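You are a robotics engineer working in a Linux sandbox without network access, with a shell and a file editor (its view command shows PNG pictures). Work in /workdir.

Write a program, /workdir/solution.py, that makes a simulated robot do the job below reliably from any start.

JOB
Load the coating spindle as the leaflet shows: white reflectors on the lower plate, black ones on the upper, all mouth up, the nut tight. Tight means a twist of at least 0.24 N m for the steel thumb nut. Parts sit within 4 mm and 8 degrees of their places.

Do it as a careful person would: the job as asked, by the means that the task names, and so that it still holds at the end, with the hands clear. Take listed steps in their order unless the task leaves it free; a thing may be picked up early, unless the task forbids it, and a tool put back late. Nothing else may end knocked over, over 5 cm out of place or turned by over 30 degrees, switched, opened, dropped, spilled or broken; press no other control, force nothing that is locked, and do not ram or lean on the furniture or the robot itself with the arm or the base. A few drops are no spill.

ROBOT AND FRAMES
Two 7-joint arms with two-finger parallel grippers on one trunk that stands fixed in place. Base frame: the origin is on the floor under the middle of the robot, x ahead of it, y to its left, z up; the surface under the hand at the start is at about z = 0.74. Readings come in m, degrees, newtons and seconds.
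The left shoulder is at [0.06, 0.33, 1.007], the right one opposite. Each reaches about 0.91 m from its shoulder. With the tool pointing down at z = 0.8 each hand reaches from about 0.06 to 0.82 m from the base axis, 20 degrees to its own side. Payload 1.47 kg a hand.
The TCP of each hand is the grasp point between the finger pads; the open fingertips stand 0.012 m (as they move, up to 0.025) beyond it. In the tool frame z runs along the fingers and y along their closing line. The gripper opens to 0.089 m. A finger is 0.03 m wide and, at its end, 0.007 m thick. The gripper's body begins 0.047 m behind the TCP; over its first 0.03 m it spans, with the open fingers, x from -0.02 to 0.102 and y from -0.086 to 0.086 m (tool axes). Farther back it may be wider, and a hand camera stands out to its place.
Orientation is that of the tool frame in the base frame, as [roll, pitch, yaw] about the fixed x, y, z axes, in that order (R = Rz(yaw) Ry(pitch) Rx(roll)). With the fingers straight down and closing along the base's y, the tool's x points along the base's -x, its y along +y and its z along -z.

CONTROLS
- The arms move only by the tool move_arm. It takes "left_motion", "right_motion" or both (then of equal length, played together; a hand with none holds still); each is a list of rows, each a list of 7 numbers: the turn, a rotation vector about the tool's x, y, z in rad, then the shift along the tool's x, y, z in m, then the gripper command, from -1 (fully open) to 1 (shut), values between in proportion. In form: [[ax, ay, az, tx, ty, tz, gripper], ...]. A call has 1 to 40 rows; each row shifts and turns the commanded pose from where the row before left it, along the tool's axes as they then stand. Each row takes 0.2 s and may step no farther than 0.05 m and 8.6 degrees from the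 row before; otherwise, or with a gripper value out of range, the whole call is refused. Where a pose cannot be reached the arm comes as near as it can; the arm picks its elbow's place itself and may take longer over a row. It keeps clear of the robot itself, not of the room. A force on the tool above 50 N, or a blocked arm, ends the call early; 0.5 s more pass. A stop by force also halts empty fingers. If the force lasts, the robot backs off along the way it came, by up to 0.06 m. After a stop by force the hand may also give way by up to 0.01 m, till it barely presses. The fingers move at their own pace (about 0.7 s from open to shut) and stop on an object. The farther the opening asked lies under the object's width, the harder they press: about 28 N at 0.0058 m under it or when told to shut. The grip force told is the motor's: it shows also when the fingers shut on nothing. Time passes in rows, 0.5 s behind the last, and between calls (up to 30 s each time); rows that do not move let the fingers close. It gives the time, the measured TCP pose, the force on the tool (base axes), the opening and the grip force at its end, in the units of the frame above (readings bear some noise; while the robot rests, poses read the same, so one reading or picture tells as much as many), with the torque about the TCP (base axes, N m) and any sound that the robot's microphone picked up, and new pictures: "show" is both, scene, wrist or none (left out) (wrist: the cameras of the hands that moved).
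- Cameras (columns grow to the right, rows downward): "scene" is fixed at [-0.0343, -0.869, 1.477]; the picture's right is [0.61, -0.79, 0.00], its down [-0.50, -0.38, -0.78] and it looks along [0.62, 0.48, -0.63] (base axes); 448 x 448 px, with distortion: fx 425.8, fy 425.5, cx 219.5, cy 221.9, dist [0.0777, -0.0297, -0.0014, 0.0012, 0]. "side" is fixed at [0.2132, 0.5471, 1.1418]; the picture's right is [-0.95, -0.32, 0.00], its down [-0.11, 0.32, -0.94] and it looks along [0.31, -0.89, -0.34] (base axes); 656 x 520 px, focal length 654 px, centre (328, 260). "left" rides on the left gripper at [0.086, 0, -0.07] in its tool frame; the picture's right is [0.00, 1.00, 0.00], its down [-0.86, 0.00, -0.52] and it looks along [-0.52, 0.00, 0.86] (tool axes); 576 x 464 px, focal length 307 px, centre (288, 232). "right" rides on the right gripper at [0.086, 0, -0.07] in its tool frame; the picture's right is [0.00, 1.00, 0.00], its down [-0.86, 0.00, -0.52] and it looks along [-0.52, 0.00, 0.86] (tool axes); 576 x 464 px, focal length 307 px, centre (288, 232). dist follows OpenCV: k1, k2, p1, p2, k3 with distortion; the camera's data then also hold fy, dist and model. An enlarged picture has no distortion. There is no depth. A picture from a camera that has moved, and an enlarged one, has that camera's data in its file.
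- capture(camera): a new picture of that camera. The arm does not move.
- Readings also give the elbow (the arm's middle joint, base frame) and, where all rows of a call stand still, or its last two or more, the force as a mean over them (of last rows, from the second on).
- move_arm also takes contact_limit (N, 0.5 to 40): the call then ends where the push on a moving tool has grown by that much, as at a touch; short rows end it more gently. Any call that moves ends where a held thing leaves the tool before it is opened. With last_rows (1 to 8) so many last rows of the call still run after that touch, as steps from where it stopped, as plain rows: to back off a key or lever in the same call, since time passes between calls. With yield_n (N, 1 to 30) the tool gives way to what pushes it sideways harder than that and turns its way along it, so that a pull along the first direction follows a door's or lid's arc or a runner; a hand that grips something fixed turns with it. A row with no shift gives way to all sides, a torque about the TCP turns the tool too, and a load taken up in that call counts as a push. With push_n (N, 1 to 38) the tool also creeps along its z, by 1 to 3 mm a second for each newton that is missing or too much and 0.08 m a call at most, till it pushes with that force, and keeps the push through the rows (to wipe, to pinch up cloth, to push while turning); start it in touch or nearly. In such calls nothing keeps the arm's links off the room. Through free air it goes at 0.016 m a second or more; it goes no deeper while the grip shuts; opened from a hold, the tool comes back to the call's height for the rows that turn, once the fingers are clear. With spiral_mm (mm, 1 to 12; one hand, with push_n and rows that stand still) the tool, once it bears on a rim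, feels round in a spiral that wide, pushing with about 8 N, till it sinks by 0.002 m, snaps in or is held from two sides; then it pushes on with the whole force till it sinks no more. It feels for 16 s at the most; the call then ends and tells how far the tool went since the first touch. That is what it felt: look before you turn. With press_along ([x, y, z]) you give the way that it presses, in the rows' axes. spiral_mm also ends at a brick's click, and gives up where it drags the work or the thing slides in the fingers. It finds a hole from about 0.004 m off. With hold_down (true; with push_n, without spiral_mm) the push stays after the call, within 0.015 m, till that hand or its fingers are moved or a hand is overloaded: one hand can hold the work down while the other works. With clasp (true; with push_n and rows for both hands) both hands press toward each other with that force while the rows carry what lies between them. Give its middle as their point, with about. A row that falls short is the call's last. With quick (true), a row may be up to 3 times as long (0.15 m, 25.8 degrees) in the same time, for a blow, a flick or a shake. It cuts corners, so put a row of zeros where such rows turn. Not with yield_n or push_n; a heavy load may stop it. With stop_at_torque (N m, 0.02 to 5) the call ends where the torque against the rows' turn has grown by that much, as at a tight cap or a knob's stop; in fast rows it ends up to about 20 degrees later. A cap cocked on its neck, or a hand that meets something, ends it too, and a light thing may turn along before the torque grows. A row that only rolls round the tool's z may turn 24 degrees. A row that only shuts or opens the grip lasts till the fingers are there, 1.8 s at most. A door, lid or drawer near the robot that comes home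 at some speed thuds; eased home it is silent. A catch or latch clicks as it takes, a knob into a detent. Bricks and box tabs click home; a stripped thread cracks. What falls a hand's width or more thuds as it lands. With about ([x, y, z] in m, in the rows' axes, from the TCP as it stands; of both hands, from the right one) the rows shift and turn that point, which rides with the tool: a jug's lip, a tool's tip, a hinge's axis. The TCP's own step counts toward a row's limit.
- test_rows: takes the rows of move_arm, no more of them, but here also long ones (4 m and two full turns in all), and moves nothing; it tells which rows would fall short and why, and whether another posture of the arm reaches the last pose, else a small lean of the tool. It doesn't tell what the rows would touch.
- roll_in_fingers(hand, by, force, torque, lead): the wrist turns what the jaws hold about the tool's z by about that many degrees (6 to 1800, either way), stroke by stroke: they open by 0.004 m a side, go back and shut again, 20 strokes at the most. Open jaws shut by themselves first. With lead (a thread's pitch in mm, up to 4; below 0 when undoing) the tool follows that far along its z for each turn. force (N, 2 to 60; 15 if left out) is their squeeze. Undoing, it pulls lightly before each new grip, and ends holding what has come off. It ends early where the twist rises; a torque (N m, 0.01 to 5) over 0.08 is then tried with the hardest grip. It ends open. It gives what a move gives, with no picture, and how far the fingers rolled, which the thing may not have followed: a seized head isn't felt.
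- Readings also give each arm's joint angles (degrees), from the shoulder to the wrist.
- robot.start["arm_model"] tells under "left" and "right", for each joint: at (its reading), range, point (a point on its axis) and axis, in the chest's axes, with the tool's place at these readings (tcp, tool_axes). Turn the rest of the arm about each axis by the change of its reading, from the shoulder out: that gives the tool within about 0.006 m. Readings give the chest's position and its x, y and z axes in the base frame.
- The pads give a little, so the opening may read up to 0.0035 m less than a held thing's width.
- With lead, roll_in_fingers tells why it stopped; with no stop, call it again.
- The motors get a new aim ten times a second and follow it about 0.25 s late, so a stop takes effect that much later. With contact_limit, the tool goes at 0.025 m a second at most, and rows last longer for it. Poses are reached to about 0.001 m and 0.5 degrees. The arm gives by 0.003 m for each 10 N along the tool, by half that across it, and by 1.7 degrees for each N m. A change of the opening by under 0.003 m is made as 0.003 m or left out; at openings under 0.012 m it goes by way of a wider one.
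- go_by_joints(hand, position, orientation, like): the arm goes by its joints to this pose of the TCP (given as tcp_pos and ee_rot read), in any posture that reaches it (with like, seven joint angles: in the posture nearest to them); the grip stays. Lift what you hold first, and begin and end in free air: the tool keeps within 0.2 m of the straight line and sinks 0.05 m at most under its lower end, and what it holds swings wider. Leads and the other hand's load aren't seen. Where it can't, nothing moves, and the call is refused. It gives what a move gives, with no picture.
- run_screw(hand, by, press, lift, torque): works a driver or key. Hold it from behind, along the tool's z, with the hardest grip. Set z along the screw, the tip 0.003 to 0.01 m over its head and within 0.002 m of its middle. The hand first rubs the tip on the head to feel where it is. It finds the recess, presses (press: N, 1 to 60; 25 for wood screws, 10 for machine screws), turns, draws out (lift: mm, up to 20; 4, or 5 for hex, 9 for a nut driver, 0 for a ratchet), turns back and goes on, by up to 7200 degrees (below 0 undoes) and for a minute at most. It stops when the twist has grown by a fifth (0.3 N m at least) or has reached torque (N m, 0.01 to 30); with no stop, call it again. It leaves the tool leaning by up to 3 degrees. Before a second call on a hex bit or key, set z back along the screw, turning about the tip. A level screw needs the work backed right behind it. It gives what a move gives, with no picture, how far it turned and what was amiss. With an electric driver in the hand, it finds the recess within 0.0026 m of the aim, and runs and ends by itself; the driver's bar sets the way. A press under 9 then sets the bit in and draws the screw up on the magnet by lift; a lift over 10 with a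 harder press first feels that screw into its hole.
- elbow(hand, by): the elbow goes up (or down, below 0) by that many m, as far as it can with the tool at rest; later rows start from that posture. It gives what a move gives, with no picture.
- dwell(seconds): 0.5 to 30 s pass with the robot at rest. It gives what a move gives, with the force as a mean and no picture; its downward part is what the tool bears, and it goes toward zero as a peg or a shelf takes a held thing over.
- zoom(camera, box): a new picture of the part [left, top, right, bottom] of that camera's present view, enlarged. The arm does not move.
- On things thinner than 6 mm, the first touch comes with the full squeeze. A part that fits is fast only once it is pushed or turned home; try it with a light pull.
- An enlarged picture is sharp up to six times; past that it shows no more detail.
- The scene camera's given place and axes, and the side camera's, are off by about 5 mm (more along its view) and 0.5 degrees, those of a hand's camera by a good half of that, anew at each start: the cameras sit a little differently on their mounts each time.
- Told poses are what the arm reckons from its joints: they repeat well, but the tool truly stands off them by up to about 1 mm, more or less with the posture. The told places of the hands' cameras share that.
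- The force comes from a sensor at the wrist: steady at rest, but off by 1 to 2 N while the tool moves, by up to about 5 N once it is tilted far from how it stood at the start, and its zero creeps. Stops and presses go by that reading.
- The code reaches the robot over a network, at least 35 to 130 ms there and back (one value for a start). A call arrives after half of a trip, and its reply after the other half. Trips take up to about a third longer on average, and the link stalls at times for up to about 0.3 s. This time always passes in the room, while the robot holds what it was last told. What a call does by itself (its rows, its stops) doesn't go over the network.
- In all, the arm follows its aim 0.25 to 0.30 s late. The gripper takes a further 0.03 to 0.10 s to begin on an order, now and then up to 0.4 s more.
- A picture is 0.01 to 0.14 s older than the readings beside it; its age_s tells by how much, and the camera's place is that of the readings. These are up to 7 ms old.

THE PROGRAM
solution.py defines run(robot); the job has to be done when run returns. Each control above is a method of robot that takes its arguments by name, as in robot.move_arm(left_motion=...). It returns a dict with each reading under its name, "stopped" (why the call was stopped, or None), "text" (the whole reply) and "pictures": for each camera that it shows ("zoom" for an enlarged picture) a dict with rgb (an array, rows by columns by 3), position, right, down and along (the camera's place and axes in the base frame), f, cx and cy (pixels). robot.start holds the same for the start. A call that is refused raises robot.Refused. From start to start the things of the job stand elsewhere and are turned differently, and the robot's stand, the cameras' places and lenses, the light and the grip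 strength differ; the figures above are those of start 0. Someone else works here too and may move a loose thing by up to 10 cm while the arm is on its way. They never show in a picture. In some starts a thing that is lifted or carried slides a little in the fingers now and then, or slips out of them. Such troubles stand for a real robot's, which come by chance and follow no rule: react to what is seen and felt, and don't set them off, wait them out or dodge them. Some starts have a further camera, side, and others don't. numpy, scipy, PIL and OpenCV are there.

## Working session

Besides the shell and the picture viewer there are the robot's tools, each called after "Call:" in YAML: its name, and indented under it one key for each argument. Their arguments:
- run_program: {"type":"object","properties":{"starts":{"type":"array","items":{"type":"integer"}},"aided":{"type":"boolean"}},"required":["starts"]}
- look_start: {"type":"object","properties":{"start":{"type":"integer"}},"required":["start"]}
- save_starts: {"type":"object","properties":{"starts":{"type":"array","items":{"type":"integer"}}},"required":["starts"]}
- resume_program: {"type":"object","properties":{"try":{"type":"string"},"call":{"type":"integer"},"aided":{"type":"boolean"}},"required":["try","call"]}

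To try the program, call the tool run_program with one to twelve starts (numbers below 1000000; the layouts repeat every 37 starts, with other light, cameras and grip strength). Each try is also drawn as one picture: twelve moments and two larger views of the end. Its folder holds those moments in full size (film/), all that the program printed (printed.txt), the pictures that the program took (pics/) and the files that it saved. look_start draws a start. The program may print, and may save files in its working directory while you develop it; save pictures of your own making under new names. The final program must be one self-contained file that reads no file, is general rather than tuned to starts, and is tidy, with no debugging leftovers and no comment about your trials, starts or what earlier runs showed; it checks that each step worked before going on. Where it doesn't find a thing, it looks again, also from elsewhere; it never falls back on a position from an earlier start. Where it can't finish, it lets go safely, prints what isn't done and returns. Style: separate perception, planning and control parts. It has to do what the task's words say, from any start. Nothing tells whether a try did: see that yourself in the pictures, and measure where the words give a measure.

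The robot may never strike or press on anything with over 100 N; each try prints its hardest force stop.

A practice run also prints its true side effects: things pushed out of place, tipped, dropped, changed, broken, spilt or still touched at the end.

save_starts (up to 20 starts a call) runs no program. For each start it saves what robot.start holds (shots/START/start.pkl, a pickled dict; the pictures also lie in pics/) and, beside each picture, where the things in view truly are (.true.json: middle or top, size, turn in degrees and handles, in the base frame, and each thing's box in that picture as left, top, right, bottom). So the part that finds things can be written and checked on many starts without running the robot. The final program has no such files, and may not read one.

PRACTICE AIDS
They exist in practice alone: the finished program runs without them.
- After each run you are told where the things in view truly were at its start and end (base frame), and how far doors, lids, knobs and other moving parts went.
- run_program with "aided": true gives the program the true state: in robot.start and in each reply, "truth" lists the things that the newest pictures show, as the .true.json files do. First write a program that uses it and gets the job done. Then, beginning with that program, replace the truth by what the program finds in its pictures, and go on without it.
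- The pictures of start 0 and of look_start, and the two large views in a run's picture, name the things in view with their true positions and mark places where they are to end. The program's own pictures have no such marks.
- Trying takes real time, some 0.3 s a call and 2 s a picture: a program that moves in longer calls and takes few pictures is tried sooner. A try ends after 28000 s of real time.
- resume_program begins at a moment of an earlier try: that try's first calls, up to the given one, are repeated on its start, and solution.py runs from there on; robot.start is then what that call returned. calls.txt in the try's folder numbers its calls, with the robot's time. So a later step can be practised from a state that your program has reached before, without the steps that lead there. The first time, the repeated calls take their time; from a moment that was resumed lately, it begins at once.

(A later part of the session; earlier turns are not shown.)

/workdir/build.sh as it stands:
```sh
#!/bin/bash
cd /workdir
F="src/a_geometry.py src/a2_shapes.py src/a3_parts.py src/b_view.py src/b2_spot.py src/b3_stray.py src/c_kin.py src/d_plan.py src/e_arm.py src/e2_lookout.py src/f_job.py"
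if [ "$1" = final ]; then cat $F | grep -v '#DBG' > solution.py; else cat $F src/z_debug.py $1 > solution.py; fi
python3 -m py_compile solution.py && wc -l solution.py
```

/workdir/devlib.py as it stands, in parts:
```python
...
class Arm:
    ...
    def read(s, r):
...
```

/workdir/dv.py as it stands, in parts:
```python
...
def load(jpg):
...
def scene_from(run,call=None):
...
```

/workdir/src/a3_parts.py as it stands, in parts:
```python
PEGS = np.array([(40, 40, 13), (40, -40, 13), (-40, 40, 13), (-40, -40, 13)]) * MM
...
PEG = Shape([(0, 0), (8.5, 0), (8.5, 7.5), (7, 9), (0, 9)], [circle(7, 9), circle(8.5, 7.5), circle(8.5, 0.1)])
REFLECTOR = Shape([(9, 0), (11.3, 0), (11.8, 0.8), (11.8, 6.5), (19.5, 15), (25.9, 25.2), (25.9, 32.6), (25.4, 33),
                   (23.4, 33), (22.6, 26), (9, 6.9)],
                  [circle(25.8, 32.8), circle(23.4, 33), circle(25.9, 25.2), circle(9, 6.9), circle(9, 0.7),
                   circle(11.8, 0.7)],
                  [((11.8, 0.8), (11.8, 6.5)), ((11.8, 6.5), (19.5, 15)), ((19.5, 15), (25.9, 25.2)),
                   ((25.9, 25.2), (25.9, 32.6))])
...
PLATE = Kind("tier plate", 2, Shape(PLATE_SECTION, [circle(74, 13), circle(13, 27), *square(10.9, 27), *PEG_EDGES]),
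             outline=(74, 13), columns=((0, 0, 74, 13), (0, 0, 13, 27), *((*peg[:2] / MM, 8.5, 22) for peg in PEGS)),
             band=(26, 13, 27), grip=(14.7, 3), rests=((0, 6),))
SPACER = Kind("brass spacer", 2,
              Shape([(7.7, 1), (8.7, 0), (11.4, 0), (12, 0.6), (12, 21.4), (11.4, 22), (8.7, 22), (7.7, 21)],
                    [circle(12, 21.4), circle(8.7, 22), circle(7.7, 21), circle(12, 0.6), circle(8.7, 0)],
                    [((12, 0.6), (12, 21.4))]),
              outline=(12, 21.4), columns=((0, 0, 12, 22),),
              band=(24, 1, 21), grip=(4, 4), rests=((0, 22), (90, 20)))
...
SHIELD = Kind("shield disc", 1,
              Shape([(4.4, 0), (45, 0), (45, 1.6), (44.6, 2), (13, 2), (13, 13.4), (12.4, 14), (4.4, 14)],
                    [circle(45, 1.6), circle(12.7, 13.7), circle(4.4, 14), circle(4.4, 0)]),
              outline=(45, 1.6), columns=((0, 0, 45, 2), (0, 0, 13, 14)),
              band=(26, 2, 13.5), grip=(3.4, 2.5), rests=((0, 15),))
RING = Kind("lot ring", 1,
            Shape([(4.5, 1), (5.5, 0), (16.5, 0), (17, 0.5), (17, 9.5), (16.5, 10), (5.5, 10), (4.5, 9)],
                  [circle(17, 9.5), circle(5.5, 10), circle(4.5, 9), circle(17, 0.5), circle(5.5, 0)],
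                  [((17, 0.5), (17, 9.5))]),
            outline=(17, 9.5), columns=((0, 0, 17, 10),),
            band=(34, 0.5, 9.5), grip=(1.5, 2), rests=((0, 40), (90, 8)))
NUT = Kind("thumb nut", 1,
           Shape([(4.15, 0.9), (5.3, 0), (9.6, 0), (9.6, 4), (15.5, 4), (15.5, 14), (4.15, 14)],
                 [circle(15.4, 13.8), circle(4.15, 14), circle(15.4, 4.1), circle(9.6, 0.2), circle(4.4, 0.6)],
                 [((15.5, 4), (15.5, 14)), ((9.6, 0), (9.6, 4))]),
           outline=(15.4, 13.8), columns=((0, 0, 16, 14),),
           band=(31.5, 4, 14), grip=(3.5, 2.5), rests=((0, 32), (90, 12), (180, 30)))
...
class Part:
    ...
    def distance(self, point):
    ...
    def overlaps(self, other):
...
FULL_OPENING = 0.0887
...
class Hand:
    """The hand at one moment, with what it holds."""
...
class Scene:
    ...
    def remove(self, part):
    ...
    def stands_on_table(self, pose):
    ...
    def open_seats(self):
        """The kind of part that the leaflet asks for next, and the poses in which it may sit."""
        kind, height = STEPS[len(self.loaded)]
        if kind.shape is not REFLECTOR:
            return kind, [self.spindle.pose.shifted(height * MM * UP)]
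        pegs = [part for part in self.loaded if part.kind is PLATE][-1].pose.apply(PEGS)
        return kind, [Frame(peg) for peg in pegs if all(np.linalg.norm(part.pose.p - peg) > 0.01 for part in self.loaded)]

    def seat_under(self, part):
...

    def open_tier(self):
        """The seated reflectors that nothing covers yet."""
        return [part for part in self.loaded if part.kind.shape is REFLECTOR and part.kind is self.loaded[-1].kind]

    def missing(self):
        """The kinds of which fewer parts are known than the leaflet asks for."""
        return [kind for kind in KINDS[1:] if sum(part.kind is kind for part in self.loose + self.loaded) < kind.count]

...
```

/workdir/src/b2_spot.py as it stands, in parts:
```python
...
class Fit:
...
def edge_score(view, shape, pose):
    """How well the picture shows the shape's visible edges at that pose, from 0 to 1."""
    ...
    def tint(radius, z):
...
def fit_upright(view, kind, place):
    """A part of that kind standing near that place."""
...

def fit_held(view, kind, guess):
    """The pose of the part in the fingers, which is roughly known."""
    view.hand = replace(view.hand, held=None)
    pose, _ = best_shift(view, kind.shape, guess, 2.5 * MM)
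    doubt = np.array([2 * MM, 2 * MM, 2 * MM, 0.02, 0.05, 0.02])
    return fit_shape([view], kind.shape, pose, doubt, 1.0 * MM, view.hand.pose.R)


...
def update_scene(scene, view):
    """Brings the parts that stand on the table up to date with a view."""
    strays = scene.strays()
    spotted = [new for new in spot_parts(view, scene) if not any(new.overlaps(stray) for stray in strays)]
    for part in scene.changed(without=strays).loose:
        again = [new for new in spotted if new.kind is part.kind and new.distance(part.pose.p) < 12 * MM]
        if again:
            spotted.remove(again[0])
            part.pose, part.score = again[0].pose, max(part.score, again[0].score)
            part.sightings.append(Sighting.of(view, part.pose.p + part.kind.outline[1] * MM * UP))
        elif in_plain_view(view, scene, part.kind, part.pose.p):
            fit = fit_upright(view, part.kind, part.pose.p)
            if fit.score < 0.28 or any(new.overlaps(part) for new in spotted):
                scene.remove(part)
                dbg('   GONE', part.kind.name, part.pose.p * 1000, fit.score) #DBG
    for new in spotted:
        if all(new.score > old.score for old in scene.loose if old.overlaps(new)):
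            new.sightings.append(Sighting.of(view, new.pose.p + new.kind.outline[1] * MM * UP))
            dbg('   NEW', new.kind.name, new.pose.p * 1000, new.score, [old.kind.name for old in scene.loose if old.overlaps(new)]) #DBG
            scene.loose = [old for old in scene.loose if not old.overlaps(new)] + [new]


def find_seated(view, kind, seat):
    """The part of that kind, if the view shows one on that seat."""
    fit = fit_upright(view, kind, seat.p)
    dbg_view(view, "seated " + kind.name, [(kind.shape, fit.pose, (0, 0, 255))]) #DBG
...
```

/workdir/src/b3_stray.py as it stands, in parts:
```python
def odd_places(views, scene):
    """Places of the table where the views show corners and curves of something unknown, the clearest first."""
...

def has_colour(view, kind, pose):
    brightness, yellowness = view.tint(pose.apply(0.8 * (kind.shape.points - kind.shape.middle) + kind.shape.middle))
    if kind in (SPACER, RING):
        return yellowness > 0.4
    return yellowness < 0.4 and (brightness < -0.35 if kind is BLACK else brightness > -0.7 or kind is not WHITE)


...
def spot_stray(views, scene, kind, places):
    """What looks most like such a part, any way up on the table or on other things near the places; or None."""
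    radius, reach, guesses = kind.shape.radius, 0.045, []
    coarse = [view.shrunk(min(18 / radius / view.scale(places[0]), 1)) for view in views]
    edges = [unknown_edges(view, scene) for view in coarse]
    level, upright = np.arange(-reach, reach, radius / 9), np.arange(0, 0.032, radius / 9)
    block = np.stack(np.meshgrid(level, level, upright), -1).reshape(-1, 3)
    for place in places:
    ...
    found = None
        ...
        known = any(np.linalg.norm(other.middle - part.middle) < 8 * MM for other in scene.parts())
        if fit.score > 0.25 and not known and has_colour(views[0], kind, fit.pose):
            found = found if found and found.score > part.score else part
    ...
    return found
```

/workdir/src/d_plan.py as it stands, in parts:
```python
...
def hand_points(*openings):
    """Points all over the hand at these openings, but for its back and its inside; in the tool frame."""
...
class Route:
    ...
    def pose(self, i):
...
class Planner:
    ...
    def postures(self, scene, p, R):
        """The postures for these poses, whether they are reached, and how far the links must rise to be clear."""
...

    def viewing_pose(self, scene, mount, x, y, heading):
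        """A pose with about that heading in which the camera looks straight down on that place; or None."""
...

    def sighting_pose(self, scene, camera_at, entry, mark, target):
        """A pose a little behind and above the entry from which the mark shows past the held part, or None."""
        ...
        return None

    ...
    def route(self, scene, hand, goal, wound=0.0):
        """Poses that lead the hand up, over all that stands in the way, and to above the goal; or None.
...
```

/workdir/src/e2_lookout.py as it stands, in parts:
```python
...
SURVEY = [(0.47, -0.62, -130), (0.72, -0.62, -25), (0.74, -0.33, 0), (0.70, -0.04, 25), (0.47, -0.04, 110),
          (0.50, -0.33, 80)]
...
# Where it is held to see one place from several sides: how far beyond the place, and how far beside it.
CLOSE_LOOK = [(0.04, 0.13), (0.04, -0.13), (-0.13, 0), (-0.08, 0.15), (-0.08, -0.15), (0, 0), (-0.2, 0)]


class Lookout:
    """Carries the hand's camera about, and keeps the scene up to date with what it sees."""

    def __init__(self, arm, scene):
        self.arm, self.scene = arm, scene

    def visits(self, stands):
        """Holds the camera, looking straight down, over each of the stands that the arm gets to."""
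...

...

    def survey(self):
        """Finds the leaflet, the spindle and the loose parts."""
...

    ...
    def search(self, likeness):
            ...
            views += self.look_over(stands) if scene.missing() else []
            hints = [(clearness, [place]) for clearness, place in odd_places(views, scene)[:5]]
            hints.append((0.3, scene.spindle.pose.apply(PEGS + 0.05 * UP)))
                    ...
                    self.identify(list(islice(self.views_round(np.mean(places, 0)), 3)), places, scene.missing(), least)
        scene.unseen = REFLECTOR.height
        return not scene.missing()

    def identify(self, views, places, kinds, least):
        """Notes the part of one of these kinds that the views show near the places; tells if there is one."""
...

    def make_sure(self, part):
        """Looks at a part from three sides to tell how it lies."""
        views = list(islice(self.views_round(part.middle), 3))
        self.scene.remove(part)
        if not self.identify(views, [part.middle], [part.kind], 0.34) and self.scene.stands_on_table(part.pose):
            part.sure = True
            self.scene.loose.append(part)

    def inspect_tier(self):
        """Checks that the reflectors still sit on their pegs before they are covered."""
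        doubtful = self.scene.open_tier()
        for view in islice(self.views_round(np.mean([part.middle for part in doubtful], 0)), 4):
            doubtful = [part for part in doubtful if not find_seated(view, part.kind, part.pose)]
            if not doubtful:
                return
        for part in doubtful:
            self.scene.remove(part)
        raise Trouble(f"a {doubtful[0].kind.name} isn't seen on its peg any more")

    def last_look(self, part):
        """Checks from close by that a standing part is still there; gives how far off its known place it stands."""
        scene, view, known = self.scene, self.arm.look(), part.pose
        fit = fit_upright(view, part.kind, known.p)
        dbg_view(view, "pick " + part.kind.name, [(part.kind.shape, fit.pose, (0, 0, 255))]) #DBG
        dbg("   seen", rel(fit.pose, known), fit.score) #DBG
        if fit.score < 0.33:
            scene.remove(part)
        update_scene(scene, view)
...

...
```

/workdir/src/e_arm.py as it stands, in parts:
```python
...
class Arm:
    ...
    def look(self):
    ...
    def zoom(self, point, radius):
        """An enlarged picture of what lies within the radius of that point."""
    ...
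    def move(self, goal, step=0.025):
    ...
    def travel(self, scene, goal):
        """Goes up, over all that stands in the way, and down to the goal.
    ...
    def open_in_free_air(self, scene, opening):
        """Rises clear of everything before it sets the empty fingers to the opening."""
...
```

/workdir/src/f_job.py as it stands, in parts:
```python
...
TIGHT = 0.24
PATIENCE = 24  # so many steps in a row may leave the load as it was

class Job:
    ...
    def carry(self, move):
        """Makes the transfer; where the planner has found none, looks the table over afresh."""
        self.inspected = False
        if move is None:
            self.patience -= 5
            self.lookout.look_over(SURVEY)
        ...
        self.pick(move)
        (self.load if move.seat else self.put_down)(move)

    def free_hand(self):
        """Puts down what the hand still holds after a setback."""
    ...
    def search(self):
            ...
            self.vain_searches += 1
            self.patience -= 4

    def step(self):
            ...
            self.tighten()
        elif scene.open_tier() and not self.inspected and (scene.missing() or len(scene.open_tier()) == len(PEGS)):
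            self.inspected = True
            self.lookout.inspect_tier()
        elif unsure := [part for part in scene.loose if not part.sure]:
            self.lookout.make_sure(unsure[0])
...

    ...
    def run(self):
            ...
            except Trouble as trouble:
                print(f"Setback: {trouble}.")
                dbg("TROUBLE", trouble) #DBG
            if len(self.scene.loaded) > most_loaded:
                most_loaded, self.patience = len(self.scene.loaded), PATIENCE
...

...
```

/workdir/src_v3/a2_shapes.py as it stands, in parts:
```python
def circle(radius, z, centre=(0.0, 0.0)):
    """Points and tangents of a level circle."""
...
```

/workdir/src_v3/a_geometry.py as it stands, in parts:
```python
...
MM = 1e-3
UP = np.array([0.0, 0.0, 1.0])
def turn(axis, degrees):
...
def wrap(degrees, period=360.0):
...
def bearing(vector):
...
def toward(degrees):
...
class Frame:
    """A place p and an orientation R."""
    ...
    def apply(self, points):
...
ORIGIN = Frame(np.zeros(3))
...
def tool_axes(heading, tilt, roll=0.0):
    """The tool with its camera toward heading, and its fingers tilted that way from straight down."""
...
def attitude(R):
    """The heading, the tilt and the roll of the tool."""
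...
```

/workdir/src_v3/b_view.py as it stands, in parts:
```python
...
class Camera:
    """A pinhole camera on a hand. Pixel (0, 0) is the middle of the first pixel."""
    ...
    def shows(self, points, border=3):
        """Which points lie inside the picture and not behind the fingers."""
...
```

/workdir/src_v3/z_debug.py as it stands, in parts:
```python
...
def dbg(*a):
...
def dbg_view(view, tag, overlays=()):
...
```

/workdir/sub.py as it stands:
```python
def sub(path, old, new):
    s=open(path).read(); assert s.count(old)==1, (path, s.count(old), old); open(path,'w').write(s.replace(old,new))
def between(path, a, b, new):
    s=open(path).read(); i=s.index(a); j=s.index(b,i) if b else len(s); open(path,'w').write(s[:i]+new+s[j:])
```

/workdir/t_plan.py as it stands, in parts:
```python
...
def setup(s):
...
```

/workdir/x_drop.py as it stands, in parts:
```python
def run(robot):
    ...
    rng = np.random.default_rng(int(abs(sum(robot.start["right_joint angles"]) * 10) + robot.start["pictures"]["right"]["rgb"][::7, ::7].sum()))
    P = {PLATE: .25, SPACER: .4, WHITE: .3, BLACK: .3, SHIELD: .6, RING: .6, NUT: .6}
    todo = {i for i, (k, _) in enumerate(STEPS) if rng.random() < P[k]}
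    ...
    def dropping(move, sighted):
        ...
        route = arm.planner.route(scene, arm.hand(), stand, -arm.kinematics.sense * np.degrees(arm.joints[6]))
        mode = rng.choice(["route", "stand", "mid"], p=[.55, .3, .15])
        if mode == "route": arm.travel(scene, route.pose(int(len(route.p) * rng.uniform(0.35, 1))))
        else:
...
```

```bash
cd /workdir; cat dv.py; r=runs/026_start8;  awk '{n=substr($2,2)+0} n>=390 && n<=396' $r/log.txt | grep -aE 'stray|view|ident' | cut -c1-150 | head -14; python3 mont.py 3 520 $r/v111_close.jpg $r/v112_close.jpg $r/v113_close.jpg
```

```text
import pickle,glob,sys
for f in "a_geometry a2_shapes a3_parts b_view b2_spot b3_stray c_kin d_plan".split(): exec(open(f'/workdir/src/{f}.py').read())
dbg=lambda *a:0
np.set_printoptions(precision=2,suppress=True,linewidth=170)
def load(jpg):
    d=pickle.load(open(jpg[:jpg.rindex('/')+5]+'.pkl','rb'))
    R=d['pose'][1]
    v=View(dict(rgb=cv2.imdecode(d['png'],1),right=R[:,0],down=R[:,1],along=R[:,2],position=d['pose'][0],f=d['f'],cx=d['centre'][0]+.5,cy=d['centre'][1]+.5),Hand(Frame(*d['hand'][:2]),d['hand'][2]),np.zeros(6))
    v.told=Frame(*d['told']); v.over=[Frame(*o) for o in d['over']]; v.name=jpg
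    return v
def draw(v,shape,pose,k=1.5,gain=True):
    im=v.rgb.astype(np.float32)
    if gain: im=255*(im/np.percentile(im,99)).clip(0,1)**0.7
    im=cv2.resize(im.astype(np.uint8),None,fx=k,fy=k,interpolation=cv2.INTER_CUBIC)[...,::-1].copy()
    for u in v.project(pose.apply(visible_edges(v,shape,pose)[0])):
        cv2.circle(im,tuple((((u+.5)*k-.5)*16).round().astype(int).tolist()),18,(0,0,255),-1,cv2.LINE_AA,4)
    cv2.putText(im,v.name[5:],(3,14),0,0.5,(0,255,255)); return im
def sheet(ims,cols):
    ims=ims+[ims[0]*0]*(-len(ims)%cols)
    cv2.imwrite('/workdir/m.png',np.vstack([np.hstack(ims[i:i+cols]) for i in range(0,len(ims),cols)]))
def refine(views,poses,section,circles,free,zdoubt=0.4,extra=(),reach=0.8):
    """circles: list of [r,z,(cx,cy)]; free: list of (r_free,z_free)"""
    C=np.array([c[:2] for c in circles],float); poses=list(poses)
    cen=[c[2] if len(c)>2 else [(0,0)] for c in circles]
    def mk(C):
        E=[circle(r,z,cc) for (r,z),cs in zip(C,cen) for cc in cs]; own=np.concatenate([[i]*len(circle(C[i][0],0)[0]) for i,cs in enumerate(cen) for _ in cs])
        return Shape(section,E),own
    for w in (reach,reach*0.6,0.35,0.3):
        sh,own=mk(C); M=[match_edges(v,sh,p,w*MM) for v,p in zip(views,poses)]
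        out=np.cross(sh.tangents,UP); n=len(C); fr=np.array(free,float)
        def res(x):
            d=x[:2*n].reshape(n,2)*fr; r=[]
            for i,(m,p) in enumerate(zip(M,poses)):
                pts=m.points+(d[own[m.index],0:1]*out[m.index]+d[own[m.index],1:2]*UP)*MM
                s=x[2*n+5*i:2*n+5*i+5]; q=p.nudged(np.r_[s[:3]*[2,2,zdoubt]*MM,s[3:]*0.004,0])
                r.append(replace(m,points=pts).misses(q)*np.sqrt(m.weights)/0.15)
            return np.r_[np.concatenate(r),x*0.7]
        x=least_squares(res,np.zeros(2*n+5*len(views)),loss='cauchy').x
        C=C+x[:2*n].reshape(n,2)*fr
        for i in range(len(poses)):
            s=x[2*n+5*i:2*n+5*i+5]; poses[i]=poses[i].nudged(np.r_[s[:3]*[2,2,zdoubt]*MM,s[3:]*0.004,0])
    sh,own=mk(C)
    for i,c in enumerate(C):
        mm=np.concatenate([m.misses(p)[own[m.index]==i] for m,p in zip(M,poses)]) if len(own)==len(out) else []
        print('  circle',c,len(mm),np.median(np.abs(mm)).round(3) if len(mm) else '')
    return sh,poses
def scene_from(run,call=None):
    rows=[l.split(' ',1) for l in open(f'/workdir/runs/{run}/state.txt')]
    st=eval([r for c,r in rows if call is None or int(c)<=call][-1]); kinds={k.name:k for k in KINDS}
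    g=lambda t: Part(kinds[t[0]],Frame(np.array(t[1]),Rotation.from_rotvec(t[2]).as_matrix()))
    sc=Scene(0.74); sc.spindle,sc.loaded,sc.loose=g(st['spindle']),[g(t) for t in st['loaded']],[g(t) for t in st['loose']]
    sc.leaflet,sc.unseen=Frame(np.array(st['leaflet'][0]),turn('z',st['leaflet'][1])),0.033
    return sc
 653.4 #391    view 111 close
 655.5 #393    view 112 close
 657.7 #395    view 113 close
 657.7 #395       stray black reflector 0.27 [ 554.52 -369.15  835.03] 0.16 -97.19 0.45
 657.7 #395       stray black reflector 0.27 [ 567.86 -377.25  813.7 ] 100.92 -79.00 0.07
 657.7 #395       stray black reflector 0.27 [ 565.98 -377.93  804.45] 100.35 -79.51 0.08
 657.7 #395       stray black reflector 0.26 [ 562.7  -369.11  850.75] 160.46 156.24 0.21
 657.7 #395       stray black reflector 0.26 [ 562.28 -380.64  798.47] 118.02 -70.74 0.06
 657.7 #395       stray black reflector 0.26 [ 560.11 -364.19  832.26] 29.31 -131.18 0.27
 657.7 #395       stray black reflector 0.26 [ 554.34 -368.1   833.8 ] 5.36 115.61 0.33
 657.7 #395       stray black reflector 0.26 [ 563.65 -383.34  806.29] 123.13 -76.26 0.08
 657.7 #395    identify [ 650.42 -350.38  803.  ] None
```

View /workdir/m.png

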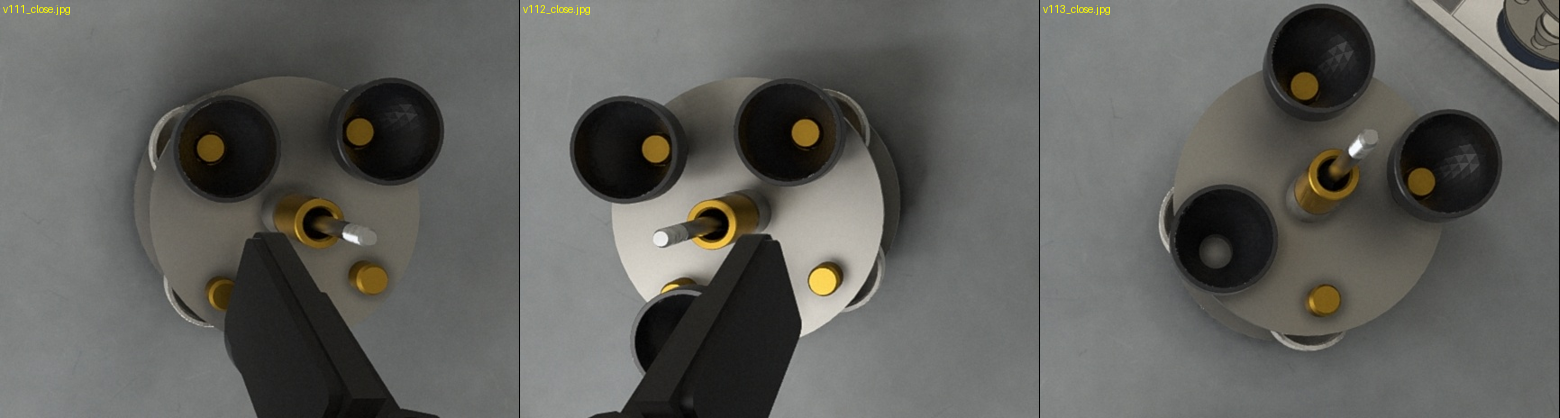

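```bash
cd /workdir; cat > p.py <<'E'
from sub import *
between('src/d_plan.py','    def viewing_pose','    def sighting_pose','''    def viewing_pose(self, scene, camera_at, stand, subject):
        """A pose in which the camera looks straight down from the stand and shows the subject's points; or None.

        The hand keeps as near as it can to the stand's heading.
        """
        x, y, heading = stand
        R = tool_axes(heading + np.array([0, 45, -45, 90, -90, 135, -135]), 30)
        p = np.array([x, y, scene.table + 0.35]) - R @ camera_at(ORIGIN).pose.p
        _, reached, lift = self.postures(scene, p, R)
        clear = scene.lift(p[:, None] + hand_points(FULL_OPENING) @ R.swapaxes(1, 2), 0.015) < 0
        poses = (Frame(p[i], R[i]) for i in np.flatnonzero(reached & clear & (lift < 0)))
        return next((pose for pose in poses if camera_at(pose).shows(subject).all()), None)

''')
between('src/e2_lookout.py','CLOSE_LOOK = ','\n\n\nclass Lookout','''CLOSE_LOOK = [(0.04, 0.13), (0.04, -0.13), (-0.13, 0), (0.13, 0), (-0.08, 0.15), (-0.08, -0.15), (0, 0), (-0.2, 0)]''')
between('src/e2_lookout.py','    def visits','    def survey','''    def visits(self, stands, subject=np.zeros((0, 3))):
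        """Holds the camera, looking straight down, over each stand that the arm gets to and that shows the subject."""
        arm, scene = self.arm, self.scene
        for stand in stands:
            with suppress(Trouble):
                arm.open_in_free_air(scene, FULL_OPENING)
                if pose := arm.planner.viewing_pose(scene, arm.camera, stand, subject):
                    arm.travel(scene, pose)
                    yield

    def views_from(self, stands):
        for _ in self.visits(stands):
            view = self.arm.look()
            dbg_view(view, "survey") #DBG
            yield view

    def views_round(self, place, radius=0.05):
        """Enlarged views from three sides, in which the fingers hide nothing within the radius of the place."""
        radial, views = bearing(place - self.arm.kinematics.shoulder), []
        stands = [place + beyond * toward(radial) + beside * toward(radial + 90) for beyond, beside in CLOSE_LOOK]
        subject = place + np.vstack([circle(share * radius / MM, 0)[0] * MM for share in (0.5, 1)])
        for _ in islice(self.visits(((x, y, radial) for x, y, _ in stands), subject), 3):
            views.append(self.arm.zoom(place, radius + 0.065))
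            dbg_view(views[-1], "close") #DBG
        return views

''')
between('src/e2_lookout.py','            hints = [(clearness, [place])','        scene.unseen = REFLECTOR.height\n        return not','''            hints = [(clearness, place[None], 0.05) for clearness, place in odd_places(views, scene)[:5]]
            hints.append((0.3, scene.spindle.pose.apply(PEGS + 0.05 * UP), 0.085))
            dbg("   hints", [(round(float(a), 2), (b[0][:2] * 1000).round()) for a, b, _ in sorted(hints, key=lambda hint: -hint[0])]) #DBG
            for _, places, radius in sorted(hints, key=lambda hint: -hint[0]):
                if scene.missing():
                    self.identify(self.views_round(places.mean(0), radius), places, scene.missing(), least)
''')
between('src/e2_lookout.py','    def make_sure','    def last_look','''    def make_sure(self, part):
        """Looks at a part from three sides to tell how it lies; forgets it if it isn't there."""
        scene, views = self.scene, self.views_round(part.middle)
        scene.remove(part)
        if self.identify(views, [part.middle], [part.kind], 0.34) or not scene.stands_on_table(part.pose):
            return
        if all(fit_upright(view, part.kind, part.pose.p).score > 0.36 for view in views):
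            part.sure = True
            scene.loose.append(part)

    def inspect_tier(self):
        """Measures how the top plate is turned, and forgets the reflectors that aren't on their pegs any more."""
        scene, plate = self.scene, self.scene.top_plate()
        views = self.views_round(plate.pose.p + 0.03 * UP, 0.085)
        if not views:
            return
        pegs = plate.pose.apply(PEGS)
        plate.pose = fit_on_shaft(views, plate.pose)
        dbg("   plate yaw", plate.pose.yaw, (plate.pose.apply(PEGS) - pegs)[0] * 1000) #DBG
        for part in scene.open_tier():
            part.pose = Frame(plate.pose.apply(PEGS[np.argmin([part.distance(peg) for peg in pegs])]))
            if sum(find_seated(view, part.kind, part.pose) is not None for view in views) <= len(views) / 2:
                print(f"A {part.kind.name} isn't seen on its peg any more.")
                dbg("TROUBLE", "off peg", part.kind.name) #DBG
                scene.remove(part)

''')
sub('src/b2_spot.py','def fit_held(','''def fit_on_shaft(views, plate):
    """The pose of a loaded plate, which may have turned in the play of its hole, from its pegs and what sits on them."""
    def likeness(pose):
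        return sum(max(edge_score(view, shape, Frame(peg)) for shape in (PEG, REFLECTOR))
                   for peg in pose.apply(PEGS) for view in views)

    return max((Frame(plate.p, turn("z", plate.yaw + yaw)) for yaw in np.arange(-12, 12.1, 0.75)), key=likeness)


def fit_held(''')
sub('src/b2_spot.py','any(new.overlaps(part) for new in spotted):','any(new.overlaps(part) and new.score > fit.score for new in spotted):')
sub('src/b2_spot.py','''if not old.overlaps(new)] + [new]
''','''if not old.overlaps(new)] + [new]
    for part in sorted(scene.loose, key=lambda each: each.score):
        if part.score < 0.42 and scene.count(part.kind) > part.kind.count:
            scene.remove(part)
            dbg('   SURPLUS', part.kind.name, part.pose.p * 1000, part.score) #DBG
''')
sub('src/a3_parts.py','''        pegs = [part for part in self.loaded if part.kind is PLATE][-1].pose.apply(PEGS)
        return kind, [Frame(peg) for peg in pegs if all(np.linalg.norm(part.pose.p - peg) > 0.01 for part in self.loaded)]
''','''        pegs = self.top_plate().pose.apply(PEGS)
        return kind, [Frame(peg) for peg in pegs if all(part.distance(peg) > 0.02 for part in self.open_tier())]
''')
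sub('src/a3_parts.py','''    def open_tier(self):''','''    def top_plate(self):
        """The loaded plate that nothing covers yet, or None."""
        wide = [part for part in self.loaded if part.kind in (PLATE, SHIELD)]
        return wide[-1] if wide and wide[-1].kind is PLATE else None

    def open_tier(self):''')
sub('src/a3_parts.py','''    def missing(self):''','''    def count(self, kind):
        return sum(part.kind is kind for part in self.loose + self.loaded)

    def missing(self):''')
sub('src/a3_parts.py','if sum(part.kind is kind for part in self.loose + self.loaded) < kind.count]','if self.count(kind) < kind.count]')
between('src/b3_stray.py','def has_colour','    if kind in (SPACER','''def has_colour(views, kind, pose):
    body = pose.apply(0.8 * (kind.shape.points - kind.shape.middle) + kind.shape.middle)
    tints = [tint for view in views if np.isfinite(tint := view.tint(body)).all()]
    if not tints:
        return False
    brightness, yellowness = np.median(tints, axis=0)
''')
sub('src/b3_stray.py','has_colour(views[0], kind','has_colour(views, kind')
sub('src/f_job.py','''        self.inspected = False
        if move is None:''','''        if move is None:''')
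sub('src/f_job.py','''        (self.load if move.seat else self.put_down)(move)
''','''        (self.load if move.seat else self.put_down)(move)
        self.inspected = bool(move.seat) and len(self.scene.open_tier()) < len(PEGS)
''')
sub('src/f_job.py','''        elif scene.open_tier() and not self.inspected and (scene.missing() or len(scene.open_tier()) == len(PEGS)):
            self.inspected = True
            self.lookout.inspect_tier()
''','''        elif scene.top_plate() and not self.inspected:
            self.lookout.inspect_tier()
            self.inspected = True
''')
sub('src/f_job.py','''                print(f"Setback: {trouble}.")
''','''                print(f"Setback: {trouble}.")
                self.inspected = False
''')
sub('src/f_job.py','PATIENCE = 24 ','PATIENCE = 40 ')
sub('src/f_job.py','self.patience -= 5','self.patience -= 8')
sub('src/f_job.py','self.patience -= 4','self.patience -= 6')
E
python3 p.py; cat > t_view.py <<'E'
from t_plan import *
exec(open('src/e2_lookout.py').read().split('class Lookout')[0])
sc,pl=setup(3); mount=Frame(np.array([0.086,0,-0.07]),Rotation.from_matrix(np.array([[0,1,0],[-.856,0,-.517],[-.517,0,.856]]).T).as_matrix())
cam=lambda pose: Camera(pose@mount,307,np.array([288,232]),np.array([576,464]),Hand(pose,FULL_OPENING))
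cur=Hand(pl.viewing_pose(sc,cam,SURVEY[-1],np.zeros((0,3))),FULL_OPENING)
for x,y,z,radius in [(x,y,.75,.05) for x in (0.25,0.3,0.4,0.5,0.7,0.85) for y in (-0.8,-0.33,0.1)]+[(.61,-.34,.835,.085),(.66,-.44,.835,.085),(.61,-.39,.786,.085)]:
    place=np.array([x,y,z]); radial=bearing(place-pl.kinematics.shoulder); out=[]
    subject = place + np.vstack([circle(share * radius / MM, 0)[0] * MM for share in (0.5, 1)])
    for beyond,beside in CLOSE_LOOK:
        s=place+beyond*toward(radial)+beside*toward(radial+90); p=pl.viewing_pose(sc,cam,(s[0],s[1],radial),subject)
        out.append('   -' if not p else f"{wrap(attitude(p.R)[0]-radial):4.0f}"+('' if pl.route(sc,cur,p) else '!'))
    print(x,y,*out)
E
python3 t_view.py
```

```text
0.25 -0.8   45    -  -45    -    0    -  -45  -90
0.25 -0.33  -90   90    -   90    -    -    -    -
0.25 0.1    -   45   90    0    -   45   45    -
0.3 -0.8   45    -  -45    -    0    -  -45  -90
0.3 -0.33  -90   90    -   90    -    -  135    -
0.3 0.1    -   45   90    0    -   45   45   90
0.4 -0.8   45    -  -45    -    0    -    0  -90
0.4 -0.33  -45   45    -   90  -90   90   90    -
0.4 0.1   45   45   45    0    -    0    0   90
0.5 -0.8   45    -    0    -    0    0    0  -45
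0.5 -0.33   45   45   90    0  -45   45   45    -
0.5 0.1   45   45    0    0    0    0    0   45
0.7 -0.8    -    -    0    -    0    0    0   45
0.7 -0.33   45   45    0    0    0    0    0   45
0.7 0.1    -    -    0    -    0    0    0   45
0.85 -0.8    -    -    0    -    0    -    -   45
0.85 -0.33    -    -    0    -    0    0    0   45
0.85 0.1    -    -    0    -    0    0    -   45
0.61 -0.34  -45   45    -    -    -    0    0    -
0.66 -0.44  -45   45   45    -    -    0    0    -
0.61 -0.39  -45   45   45    -    0    0    0    -
```

```bash
cd /workdir; grep -aE ' #(54[3-9]|55[01]) +view.*close' runs/026_start8/log.txt; cat > t_ps.py <<'E'
from dv import *
dbg_view=lambda *a:0
import time
for run,call,names in (('026_start8',541,(179,182,185)),('026_start8',395,(111,112,113)),('026_start3',79,(25,26,27))):
    sc=scene_from(run,call); fs=sorted(glob.glob(f'runs/{run}/v*_close.jpg')); 
    V=[load(f) for f in fs if int(f.split('/v')[1][:3])>=names[0]][:3]
    plate=sc.top_plate().pose; t=time.time()
    def likeness(pose): return sum(max(edge_score(view, shape, Frame(peg)) for shape in (PEG, REFLECTOR)) for peg in pose.apply(PEGS) for view in V)
    print([v.name[-14:] for v in V],plate.yaw,fit_on_shaft(V,plate).yaw,time.time()-t, np.array([likeness(Frame(plate.p,turn('z',plate.yaw+y))) for y in np.arange(-12,12.1,.75)]).round(1))
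E
python3 t_ps.py
```

```text
1019.8 #545    view 182 close
1021.9 #547    view 185 close
1024.3 #549    view 188 close
1027.7 #551    view 191 close
['v182_close.jpg', 'v185_close.jpg', 'v188_close.jpg'] 0.3804439759668666 -5.619556024033134 1.2294156551361084 [2.1 2.2 2.5 2.8 3.2 3.2 3.5 4.7 5.1 4.  3.2 3.7 3.8 3.3 2.6 2.5 2.5 2.3 2.1 1.9 1.8 1.8 1.8 1.7 1.6 1.5 1.6 1.6 1.5 1.6 1.5 1.4 1.3]
['v111_close.jpg', 'v112_close.jpg', 'v113_close.jpg'] 0.3804439759668666 0.3804439759668665 1.13041090965271 [1.3 1.4 1.4 1.5 1.6 1.7 1.9 2.1 2.4 2.5 2.6 3.  3.5 3.5 3.8 4.8 4.8 3.8 3.4 3.4 3.1 2.7 2.5 2.8 2.6 2.1 1.9 1.7 1.7 1.5 1.4 1.5 1.5]
['v025_close.jpg', 'v026_close.jpg', 'v027_close.jpg'] 0.0492743703812508 0.0492743703812508 1.260920524597168 [1.1 1.2 1.2 1.3 1.5 1.7 1.9 2.1 2.4 2.7 2.9 3.  3.2 3.8 4.6 5.7 6.3 5.6 4.6 3.7 3.3 3.2 3.2 2.9 2.6 2.2 2.  1.7 1.5 1.3 1.2 1.2 1.2]
```

```bash
cd /workdir; cat > p.py <<'E'
from sub import *
sub('src/a3_parts.py','grip=(3.4, 2.5), rests=((0, 15),))','grip=(3.4, 2.5), rests=((0, 15), (180, 5)))')
sub('x_drop.py','p=[.55, .3, .15]','p=[.7, .2, .1]')
sub('x_drop.py','rng.uniform(0.35, 1)','rng.uniform(0.2, 1)')
sub('x_drop.py','SHIELD: .6, RING: .6, NUT: .6}','SHIELD: .3, RING: .6, NUT: .6}')
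E
python3 p.py; ./build.sh x_drop.py
```

```text
2193 solution.py
```

Call:
run_program:
  starts: [3,8,13,41,46]
  aided: true

```text
start 3: the program ran to its end; ended at 1010 s after 530 calls; force stops 0; side effects: none; picture: runs/027_start3/film.png
truly, at the start (base frame, m): tier plate middle [0.682, -0.134, 0.753], turned 167.0 degrees; brass spacer middle [0.435, -0.5, 0.751], turned -137.0 degrees; white raw reflector middle [0.498, -0.148, 0.756], turned 131.0 degrees; white raw reflector middle [0.523, -0.337, 0.756], turned -85.0 degrees; white raw reflector middle [0.377, -0.141, 0.756], turned -50.0 degrees; white raw reflector middle [0.393, -0.327, 0.756], turned 36.0 degrees; tier plate middle [0.731, -0.539, 0.753], turned -95.0 degrees; brass spacer middle [0.764, -0.331, 0.751], turned 87.0 degrees; black raw reflector middle [0.43, -0.594, 0.756], turned -102.0 degrees; black raw reflector middle [0.534, -0.505, 0.756], turned -173.0 degrees; black raw reflector middle [0.46, -0.42, 0.756], turned -69.0 degrees; black raw reflector middle [0.55, -0.627, 0.756], turned 158.0 degrees; shield disc middle [0.552, 0.113, 0.747], turned 83.0 degrees; lot ring middle [0.643, 0.0, 0.745], turned 135.0 degrees; steel thumb nut middle [0.723, 0.104, 0.747], turned -162.0 degrees
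truly, at the end (base frame, m): tier plate middle [0.66, -0.34, 0.818], turned 180.0 degrees; brass spacer middle [0.661, -0.339, 0.794], turned 167.0 degrees; white raw reflector middle [0.7, -0.379, 0.785], turned 89.0 degrees; white raw reflector middle [0.699, -0.3, 0.785], turned -69.0 degrees; white raw reflector middle [0.621, -0.379, 0.785], turned -53.0 degrees; white raw reflector middle [0.621, -0.3, 0.785], turned 21.0 degrees; tier plate middle [0.66, -0.34, 0.769], turned -90.0 degrees; brass spacer middle [0.66, -0.34, 0.843], turned 86.0 degrees; black raw reflector middle [0.621, -0.379, 0.834], turned -73.0 degrees; black raw reflector middle [0.7, -0.301, 0.834], turned 55.0 degrees; black raw reflector middle [0.7, -0.379, 0.834], turned -74.0 degrees; black raw reflector middle [0.621, -0.3, 0.834], turned -166.0 degrees; shield disc middle [0.661, -0.34, 0.861], turned 43.0 degrees; lot ring middle [0.661, -0.34, 0.873], turned 104.0 degrees; steel thumb nut middle [0.66, -0.34, 0.885], turned 107.0 degrees; coating spindle middle [0.66, -0.34, 0.815], turned -90.0 degrees
Setback: test drop.
Setback: test drop.
Setback: test drop.
Setback: test drop.
The nut withstands a twist of 0.43 N m.
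The spindle is loaded and the nut is tight.

start 8: the program ran to its end; ended at 1255 s after 620 calls; force stops 0; side effects: none; picture: runs/027_start8/film.png
truly, at the start (base frame, m): tier plate middle [0.663, -0.221, 0.753], turned -104.0 degrees; brass spacer middle [0.428, -0.505, 0.751], turned 55.0 degrees; white raw reflector middle [0.404, -0.306, 0.756], turned 51.0 degrees; white raw reflector middle [0.354, -0.081, 0.756], turned -83.0 degrees; white raw reflector middle [0.44, -0.002, 0.756], turned -53.0 degrees; white raw reflector middle [0.545, -0.069, 0.756], turned -10.0 degrees; tier plate middle [0.692, -0.582, 0.753], turned -86.0 degrees; brass spacer middle [0.482, -0.362, 0.751], turned -32.0 degrees; black raw reflector middle [0.493, -0.481, 0.756], turned -96.0 degrees; black raw reflector middle [0.433, -0.64, 0.756], turned 73.0 degrees; black raw reflector middle [0.558, -0.594, 0.756], turned 103.0 degrees; black raw reflector middle [0.736, -0.419, 0.756], turned 62.0 degrees; shield disc middle [0.77, 0.017, 0.747], turned -150.0 degrees; lot ring middle [0.621, -0.077, 0.745], turned -162.0 degrees; steel thumb nut middle [0.493, -0.149, 0.747], turned 173.0 degrees; coating spindle middle [0.61, -0.39, 0.815], turned -90.0 degrees
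truly, at the end (base frame, m): tier plate middle [0.61, -0.39, 0.769], turned -90.0 degrees; brass spacer middle [0.61, -0.39, 0.843], turned 70.0 degrees; white raw reflector middle [0.65, -0.35, 0.785], turned 135.0 degrees; white raw reflector middle [0.571, -0.35, 0.785], turned -102.0 degrees; white raw reflector middle [0.571, -0.429, 0.785], turned -150.0 degrees; white raw reflector middle [0.65, -0.429, 0.785], turned -56.0 degrees; tier plate middle [0.61, -0.39, 0.818], turned -90.0 degrees; brass spacer middle [0.611, -0.389, 0.794], turned -17.0 degrees; black raw reflector middle [0.65, -0.43, 0.834], turned -92.0 degrees; black raw reflector middle [0.57, -0.429, 0.834], turned 142.0 degrees; black raw reflector middle [0.571, -0.35, 0.834], turned 128.0 degrees; black raw reflector middle [0.65, -0.351, 0.834], turned 92.0 degrees; shield disc middle [0.611, -0.39, 0.861], turned 165.0 degrees; lot ring middle [0.61, -0.389, 0.873], turned 165.0 degrees; steel thumb nut middle [0.61, -0.39, 0.885], turned 119.0 degrees; coating spindle middle [0.61, -0.39, 0.815], turned -90.0 degrees
Setback: test drop.
Setback: test drop.
Setback: test drop.
Setback: test drop.
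Setback: test drop.
The nut withstands a twist of 0.43 N m.
The spindle is loaded and the nut is tight.

start 13: the program ran to its end; ended at 1454 s after 800 calls; force stops 0; side effects: none; picture: runs/027_start13/film.png
truly, at the start (base frame, m): tier plate middle [0.662, -0.233, 0.753], turned -88.0 degrees; brass spacer middle [0.591, -0.037, 0.751], turned 34.0 degrees; white raw reflector middle [0.486, -0.319, 0.756], turned 24.0 degrees; white raw reflector middle [0.344, -0.096, 0.756], turned -122.0 degrees; white raw reflector middle [0.743, -0.397, 0.756], turned 172.0 degrees; white raw reflector middle [0.789, -0.076, 0.756], turned -144.0 degrees; tier plate middle [0.692, -0.573, 0.753], turned -85.0 degrees; brass spacer middle [0.416, -0.318, 0.751], turned -134.0 degrees; black raw reflector middle [0.468, -0.416, 0.756], turned -116.0 degrees; black raw reflector middle [0.313, -0.508, 0.756], turned -37.0 degrees; black raw reflector middle [0.572, -0.734, 0.756], turned 91.0 degrees; black raw reflector middle [0.509, -0.576, 0.756], turned 119.0 degrees; shield disc middle [0.696, 0.043, 0.747], turned -140.0 degrees; lot ring middle [0.465, 0.081, 0.745], turned -56.0 degrees; steel thumb nut middle [0.498, -0.205, 0.747], turned 116.0 degrees; coating spindle middle [0.61, -0.39, 0.815], turned -90.0 degrees
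truly, at the end (base frame, m): tier plate middle [0.61, -0.39, 0.769], turned -180.0 degrees; brass spacer middle [0.611, -0.39, 0.843], turned 11.0 degrees; white raw reflector middle [0.649, -0.429, 0.785], turned -90.0 degrees; white raw reflector middle [0.57, -0.35, 0.785], turned -29.0 degrees; white raw reflector middle [0.649, -0.35, 0.785], turned -133.0 degrees; white raw reflector middle [0.571, -0.429, 0.785], turned -164.0 degrees; tier plate middle [0.61, -0.39, 0.818], turned -90.0 degrees; brass spacer middle [0.61, -0.39, 0.794], turned -83.0 degrees; black raw reflector middle [0.65, -0.351, 0.834], turned -85.0 degrees; black raw reflector middle [0.571, -0.429, 0.834], turned 118.0 degrees; black raw reflector middle [0.571, -0.35, 0.834], turned 130.0 degrees; black raw reflector middle [0.65, -0.429, 0.834], turned 144.0 degrees; shield disc middle [0.61, -0.39, 0.861], turned -172.0 degrees; lot ring middle [0.611, -0.39, 0.873], turned -108.0 degrees; steel thumb nut middle [0.61, -0.39, 0.885], turned 44.0 degrees; coating spindle middle [0.61, -0.39, 0.815], turned -90.0 degrees
Setback: test drop.
Setback: the white reflector has left the fingers.
Setback: the part that is needed can't be taken.
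Setback: the white reflector has left the fingers.
Setback: test drop.
Setback: test drop.
Setback: test drop.
The nut withstands a twist of 0.36 N m.
The spindle is loaded and the nut is tight.

start 41: the program ran to its end; ended at 1138 s after 612 calls; force stops 0; side effects: none; picture: runs/027_start41/film.png
truly, at the start (base frame, m): tier plate middle [0.688, -0.211, 0.753], turned -92.0 degrees; brass spacer middle [0.492, -0.427, 0.751], turned -139.0 degrees; white raw reflector middle [0.731, -0.394, 0.756], turned 14.0 degrees; white raw reflector middle [0.561, -0.153, 0.756], turned -71.0 degrees; white raw reflector middle [0.434, -0.27, 0.756], turned 57.0 degrees; white raw reflector middle [0.557, -0.267, 0.756], turned -111.0 degrees; tier plate middle [0.695, -0.57, 0.753], turned -83.0 degrees; brass spacer middle [0.492, -0.614, 0.751], turned 102.0 degrees; black raw reflector middle [0.541, -0.691, 0.756], turned -35.0 degrees; black raw reflector middle [0.543, -0.534, 0.756], turned -64.0 degrees; black raw reflector middle [0.416, -0.448, 0.756], turned -175.0 degrees; black raw reflector middle [0.375, -0.535, 0.756], turned -106.0 degrees; shield disc middle [0.688, -0.054, 0.747], turned 171.0 degrees; lot ring middle [0.467, -0.007, 0.745], turned 109.0 degrees; steel thumb nut middle [0.398, -0.053, 0.747], turned -33.0 degrees; coating spindle middle [0.61, -0.39, 0.815], turned -90.0 degrees
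truly, at the end (base frame, m): tier plate middle [0.61, -0.39, 0.818], turned -89.0 degrees; brass spacer middle [0.61, -0.39, 0.794], turned 144.0 degrees; white raw reflector middle [0.649, -0.351, 0.785], turned 32.0 degrees; white raw reflector middle [0.57, -0.351, 0.785], turned -106.0 degrees; white raw reflector middle [0.65, -0.429, 0.785], turned -28.0 degrees; white raw reflector middle [0.571, -0.43, 0.785], turned -64.0 degrees; tier plate middle [0.61, -0.39, 0.769], turned 0.0 degrees; brass spacer middle [0.61, -0.39, 0.843], turned 65.0 degrees; black raw reflector middle [0.571, -0.43, 0.834], turned -5.0 degrees; black raw reflector middle [0.65, -0.349, 0.834], turned -63.0 degrees; black raw reflector middle [0.651, -0.429, 0.834], turned -170.0 degrees; black raw reflector middle [0.57, -0.351, 0.834], turned -71.0 degrees; shield disc middle [0.611, -0.39, 0.861], turned 141.0 degrees; lot ring middle [0.611, -0.39, 0.873], turned 64.0 degrees; steel thumb nut middle [0.61, -0.39, 0.885], turned -148.0 degrees; coating spindle middle [0.61, -0.39, 0.815], turned -90.0 degrees
Setback: test drop.
Setback: the part that is needed can't be taken.
Setback: test drop.
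Setback: test drop.
The nut withstands a twist of 0.36 N m.
The spindle is loaded and the nut is tight.

start 46: the program ran to its end; ended at 1554 s after 930 calls; force stops 0; side effects: none; picture: runs/027_start46/film.png
truly, at the start (base frame, m): tier plate middle [0.695, -0.26, 0.753], turned -97.0 degrees; brass spacer middle [0.436, -0.67, 0.751], turned -37.0 degrees; white raw reflector middle [0.491, -0.374, 0.756], turned -16.0 degrees; white raw reflector middle [0.333, -0.285, 0.756], turned 27.0 degrees; white raw reflector middle [0.88, -0.139, 0.756], turned 67.0 degrees; white raw reflector middle [0.314, -0.122, 0.756], turned 120.0 degrees; tier plate middle [0.654, -0.619, 0.753], turned 97.0 degrees; brass spacer middle [0.596, -0.765, 0.751], turned -145.0 degrees; black raw reflector middle [0.417, -0.455, 0.756], turned 71.0 degrees; black raw reflector middle [0.398, -0.543, 0.756], turned 84.0 degrees; black raw reflector middle [0.479, -0.789, 0.756], turned -155.0 degrees; black raw reflector middle [0.509, -0.579, 0.756], turned -40.0 degrees; shield disc middle [0.553, -0.16, 0.747], turned 87.0 degrees; lot ring middle [0.605, -0.058, 0.745], turned 118.0 degrees; steel thumb nut middle [0.684, -0.022, 0.747], turned -167.0 degrees
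truly, at the end (base frame, m): tier plate middle [0.61, -0.44, 0.818], turned -180.0 degrees; brass spacer middle [0.609, -0.44, 0.794], turned -167.0 degrees; white raw reflector middle [0.569, -0.403, 0.785], turned 111.0 degrees; white raw reflector middle [0.647, -0.398, 0.785], turned -76.0 degrees; white raw reflector middle [0.573, -0.482, 0.785], turned -4.0 degrees; white raw reflector middle [0.652, -0.477, 0.785], turned 9.0 degrees; tier plate middle [0.61, -0.44, 0.769], turned -177.0 degrees; brass spacer middle [0.61, -0.44, 0.843], turned -114.0 degrees; black raw reflector middle [0.65, -0.479, 0.834], turned -132.0 degrees; black raw reflector middle [0.483, -0.209, 0.756], turned 158.0 degrees; black raw reflector middle [0.571, -0.479, 0.834], turned -110.0 degrees; black raw reflector middle [0.5, -0.034, 0.756], turned -132.0 degrees; shield disc middle [0.62, -0.331, 0.763], turned 54.0 degrees; lot ring middle [0.605, -0.058, 0.745], turned 118.0 degrees; steel thumb nut middle [0.684, -0.022, 0.747], turned -167.0 degrees; coating spindle middle [0.61, -0.44, 0.815], turned -90.0 degrees
Setback: test drop.
Setback: test drop.
A white reflector isn't seen on its peg any more.
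A white reflector isn't seen on its peg any more.
A white reflector isn't seen on its peg any more.
Setback: test drop.
Setback: test drop.
A black reflector isn't seen on its peg any more.
A black reflector isn't seen on its peg any more.
Setback: the part that is needed can't be taken.
Setback: the part that is needed can't be taken.
Setback: the part that is needed can't be taken.
Not done: load a black reflector, load a black reflector, load a shield disc, load a lot ring, load a thumb nut, tighten the nut
```

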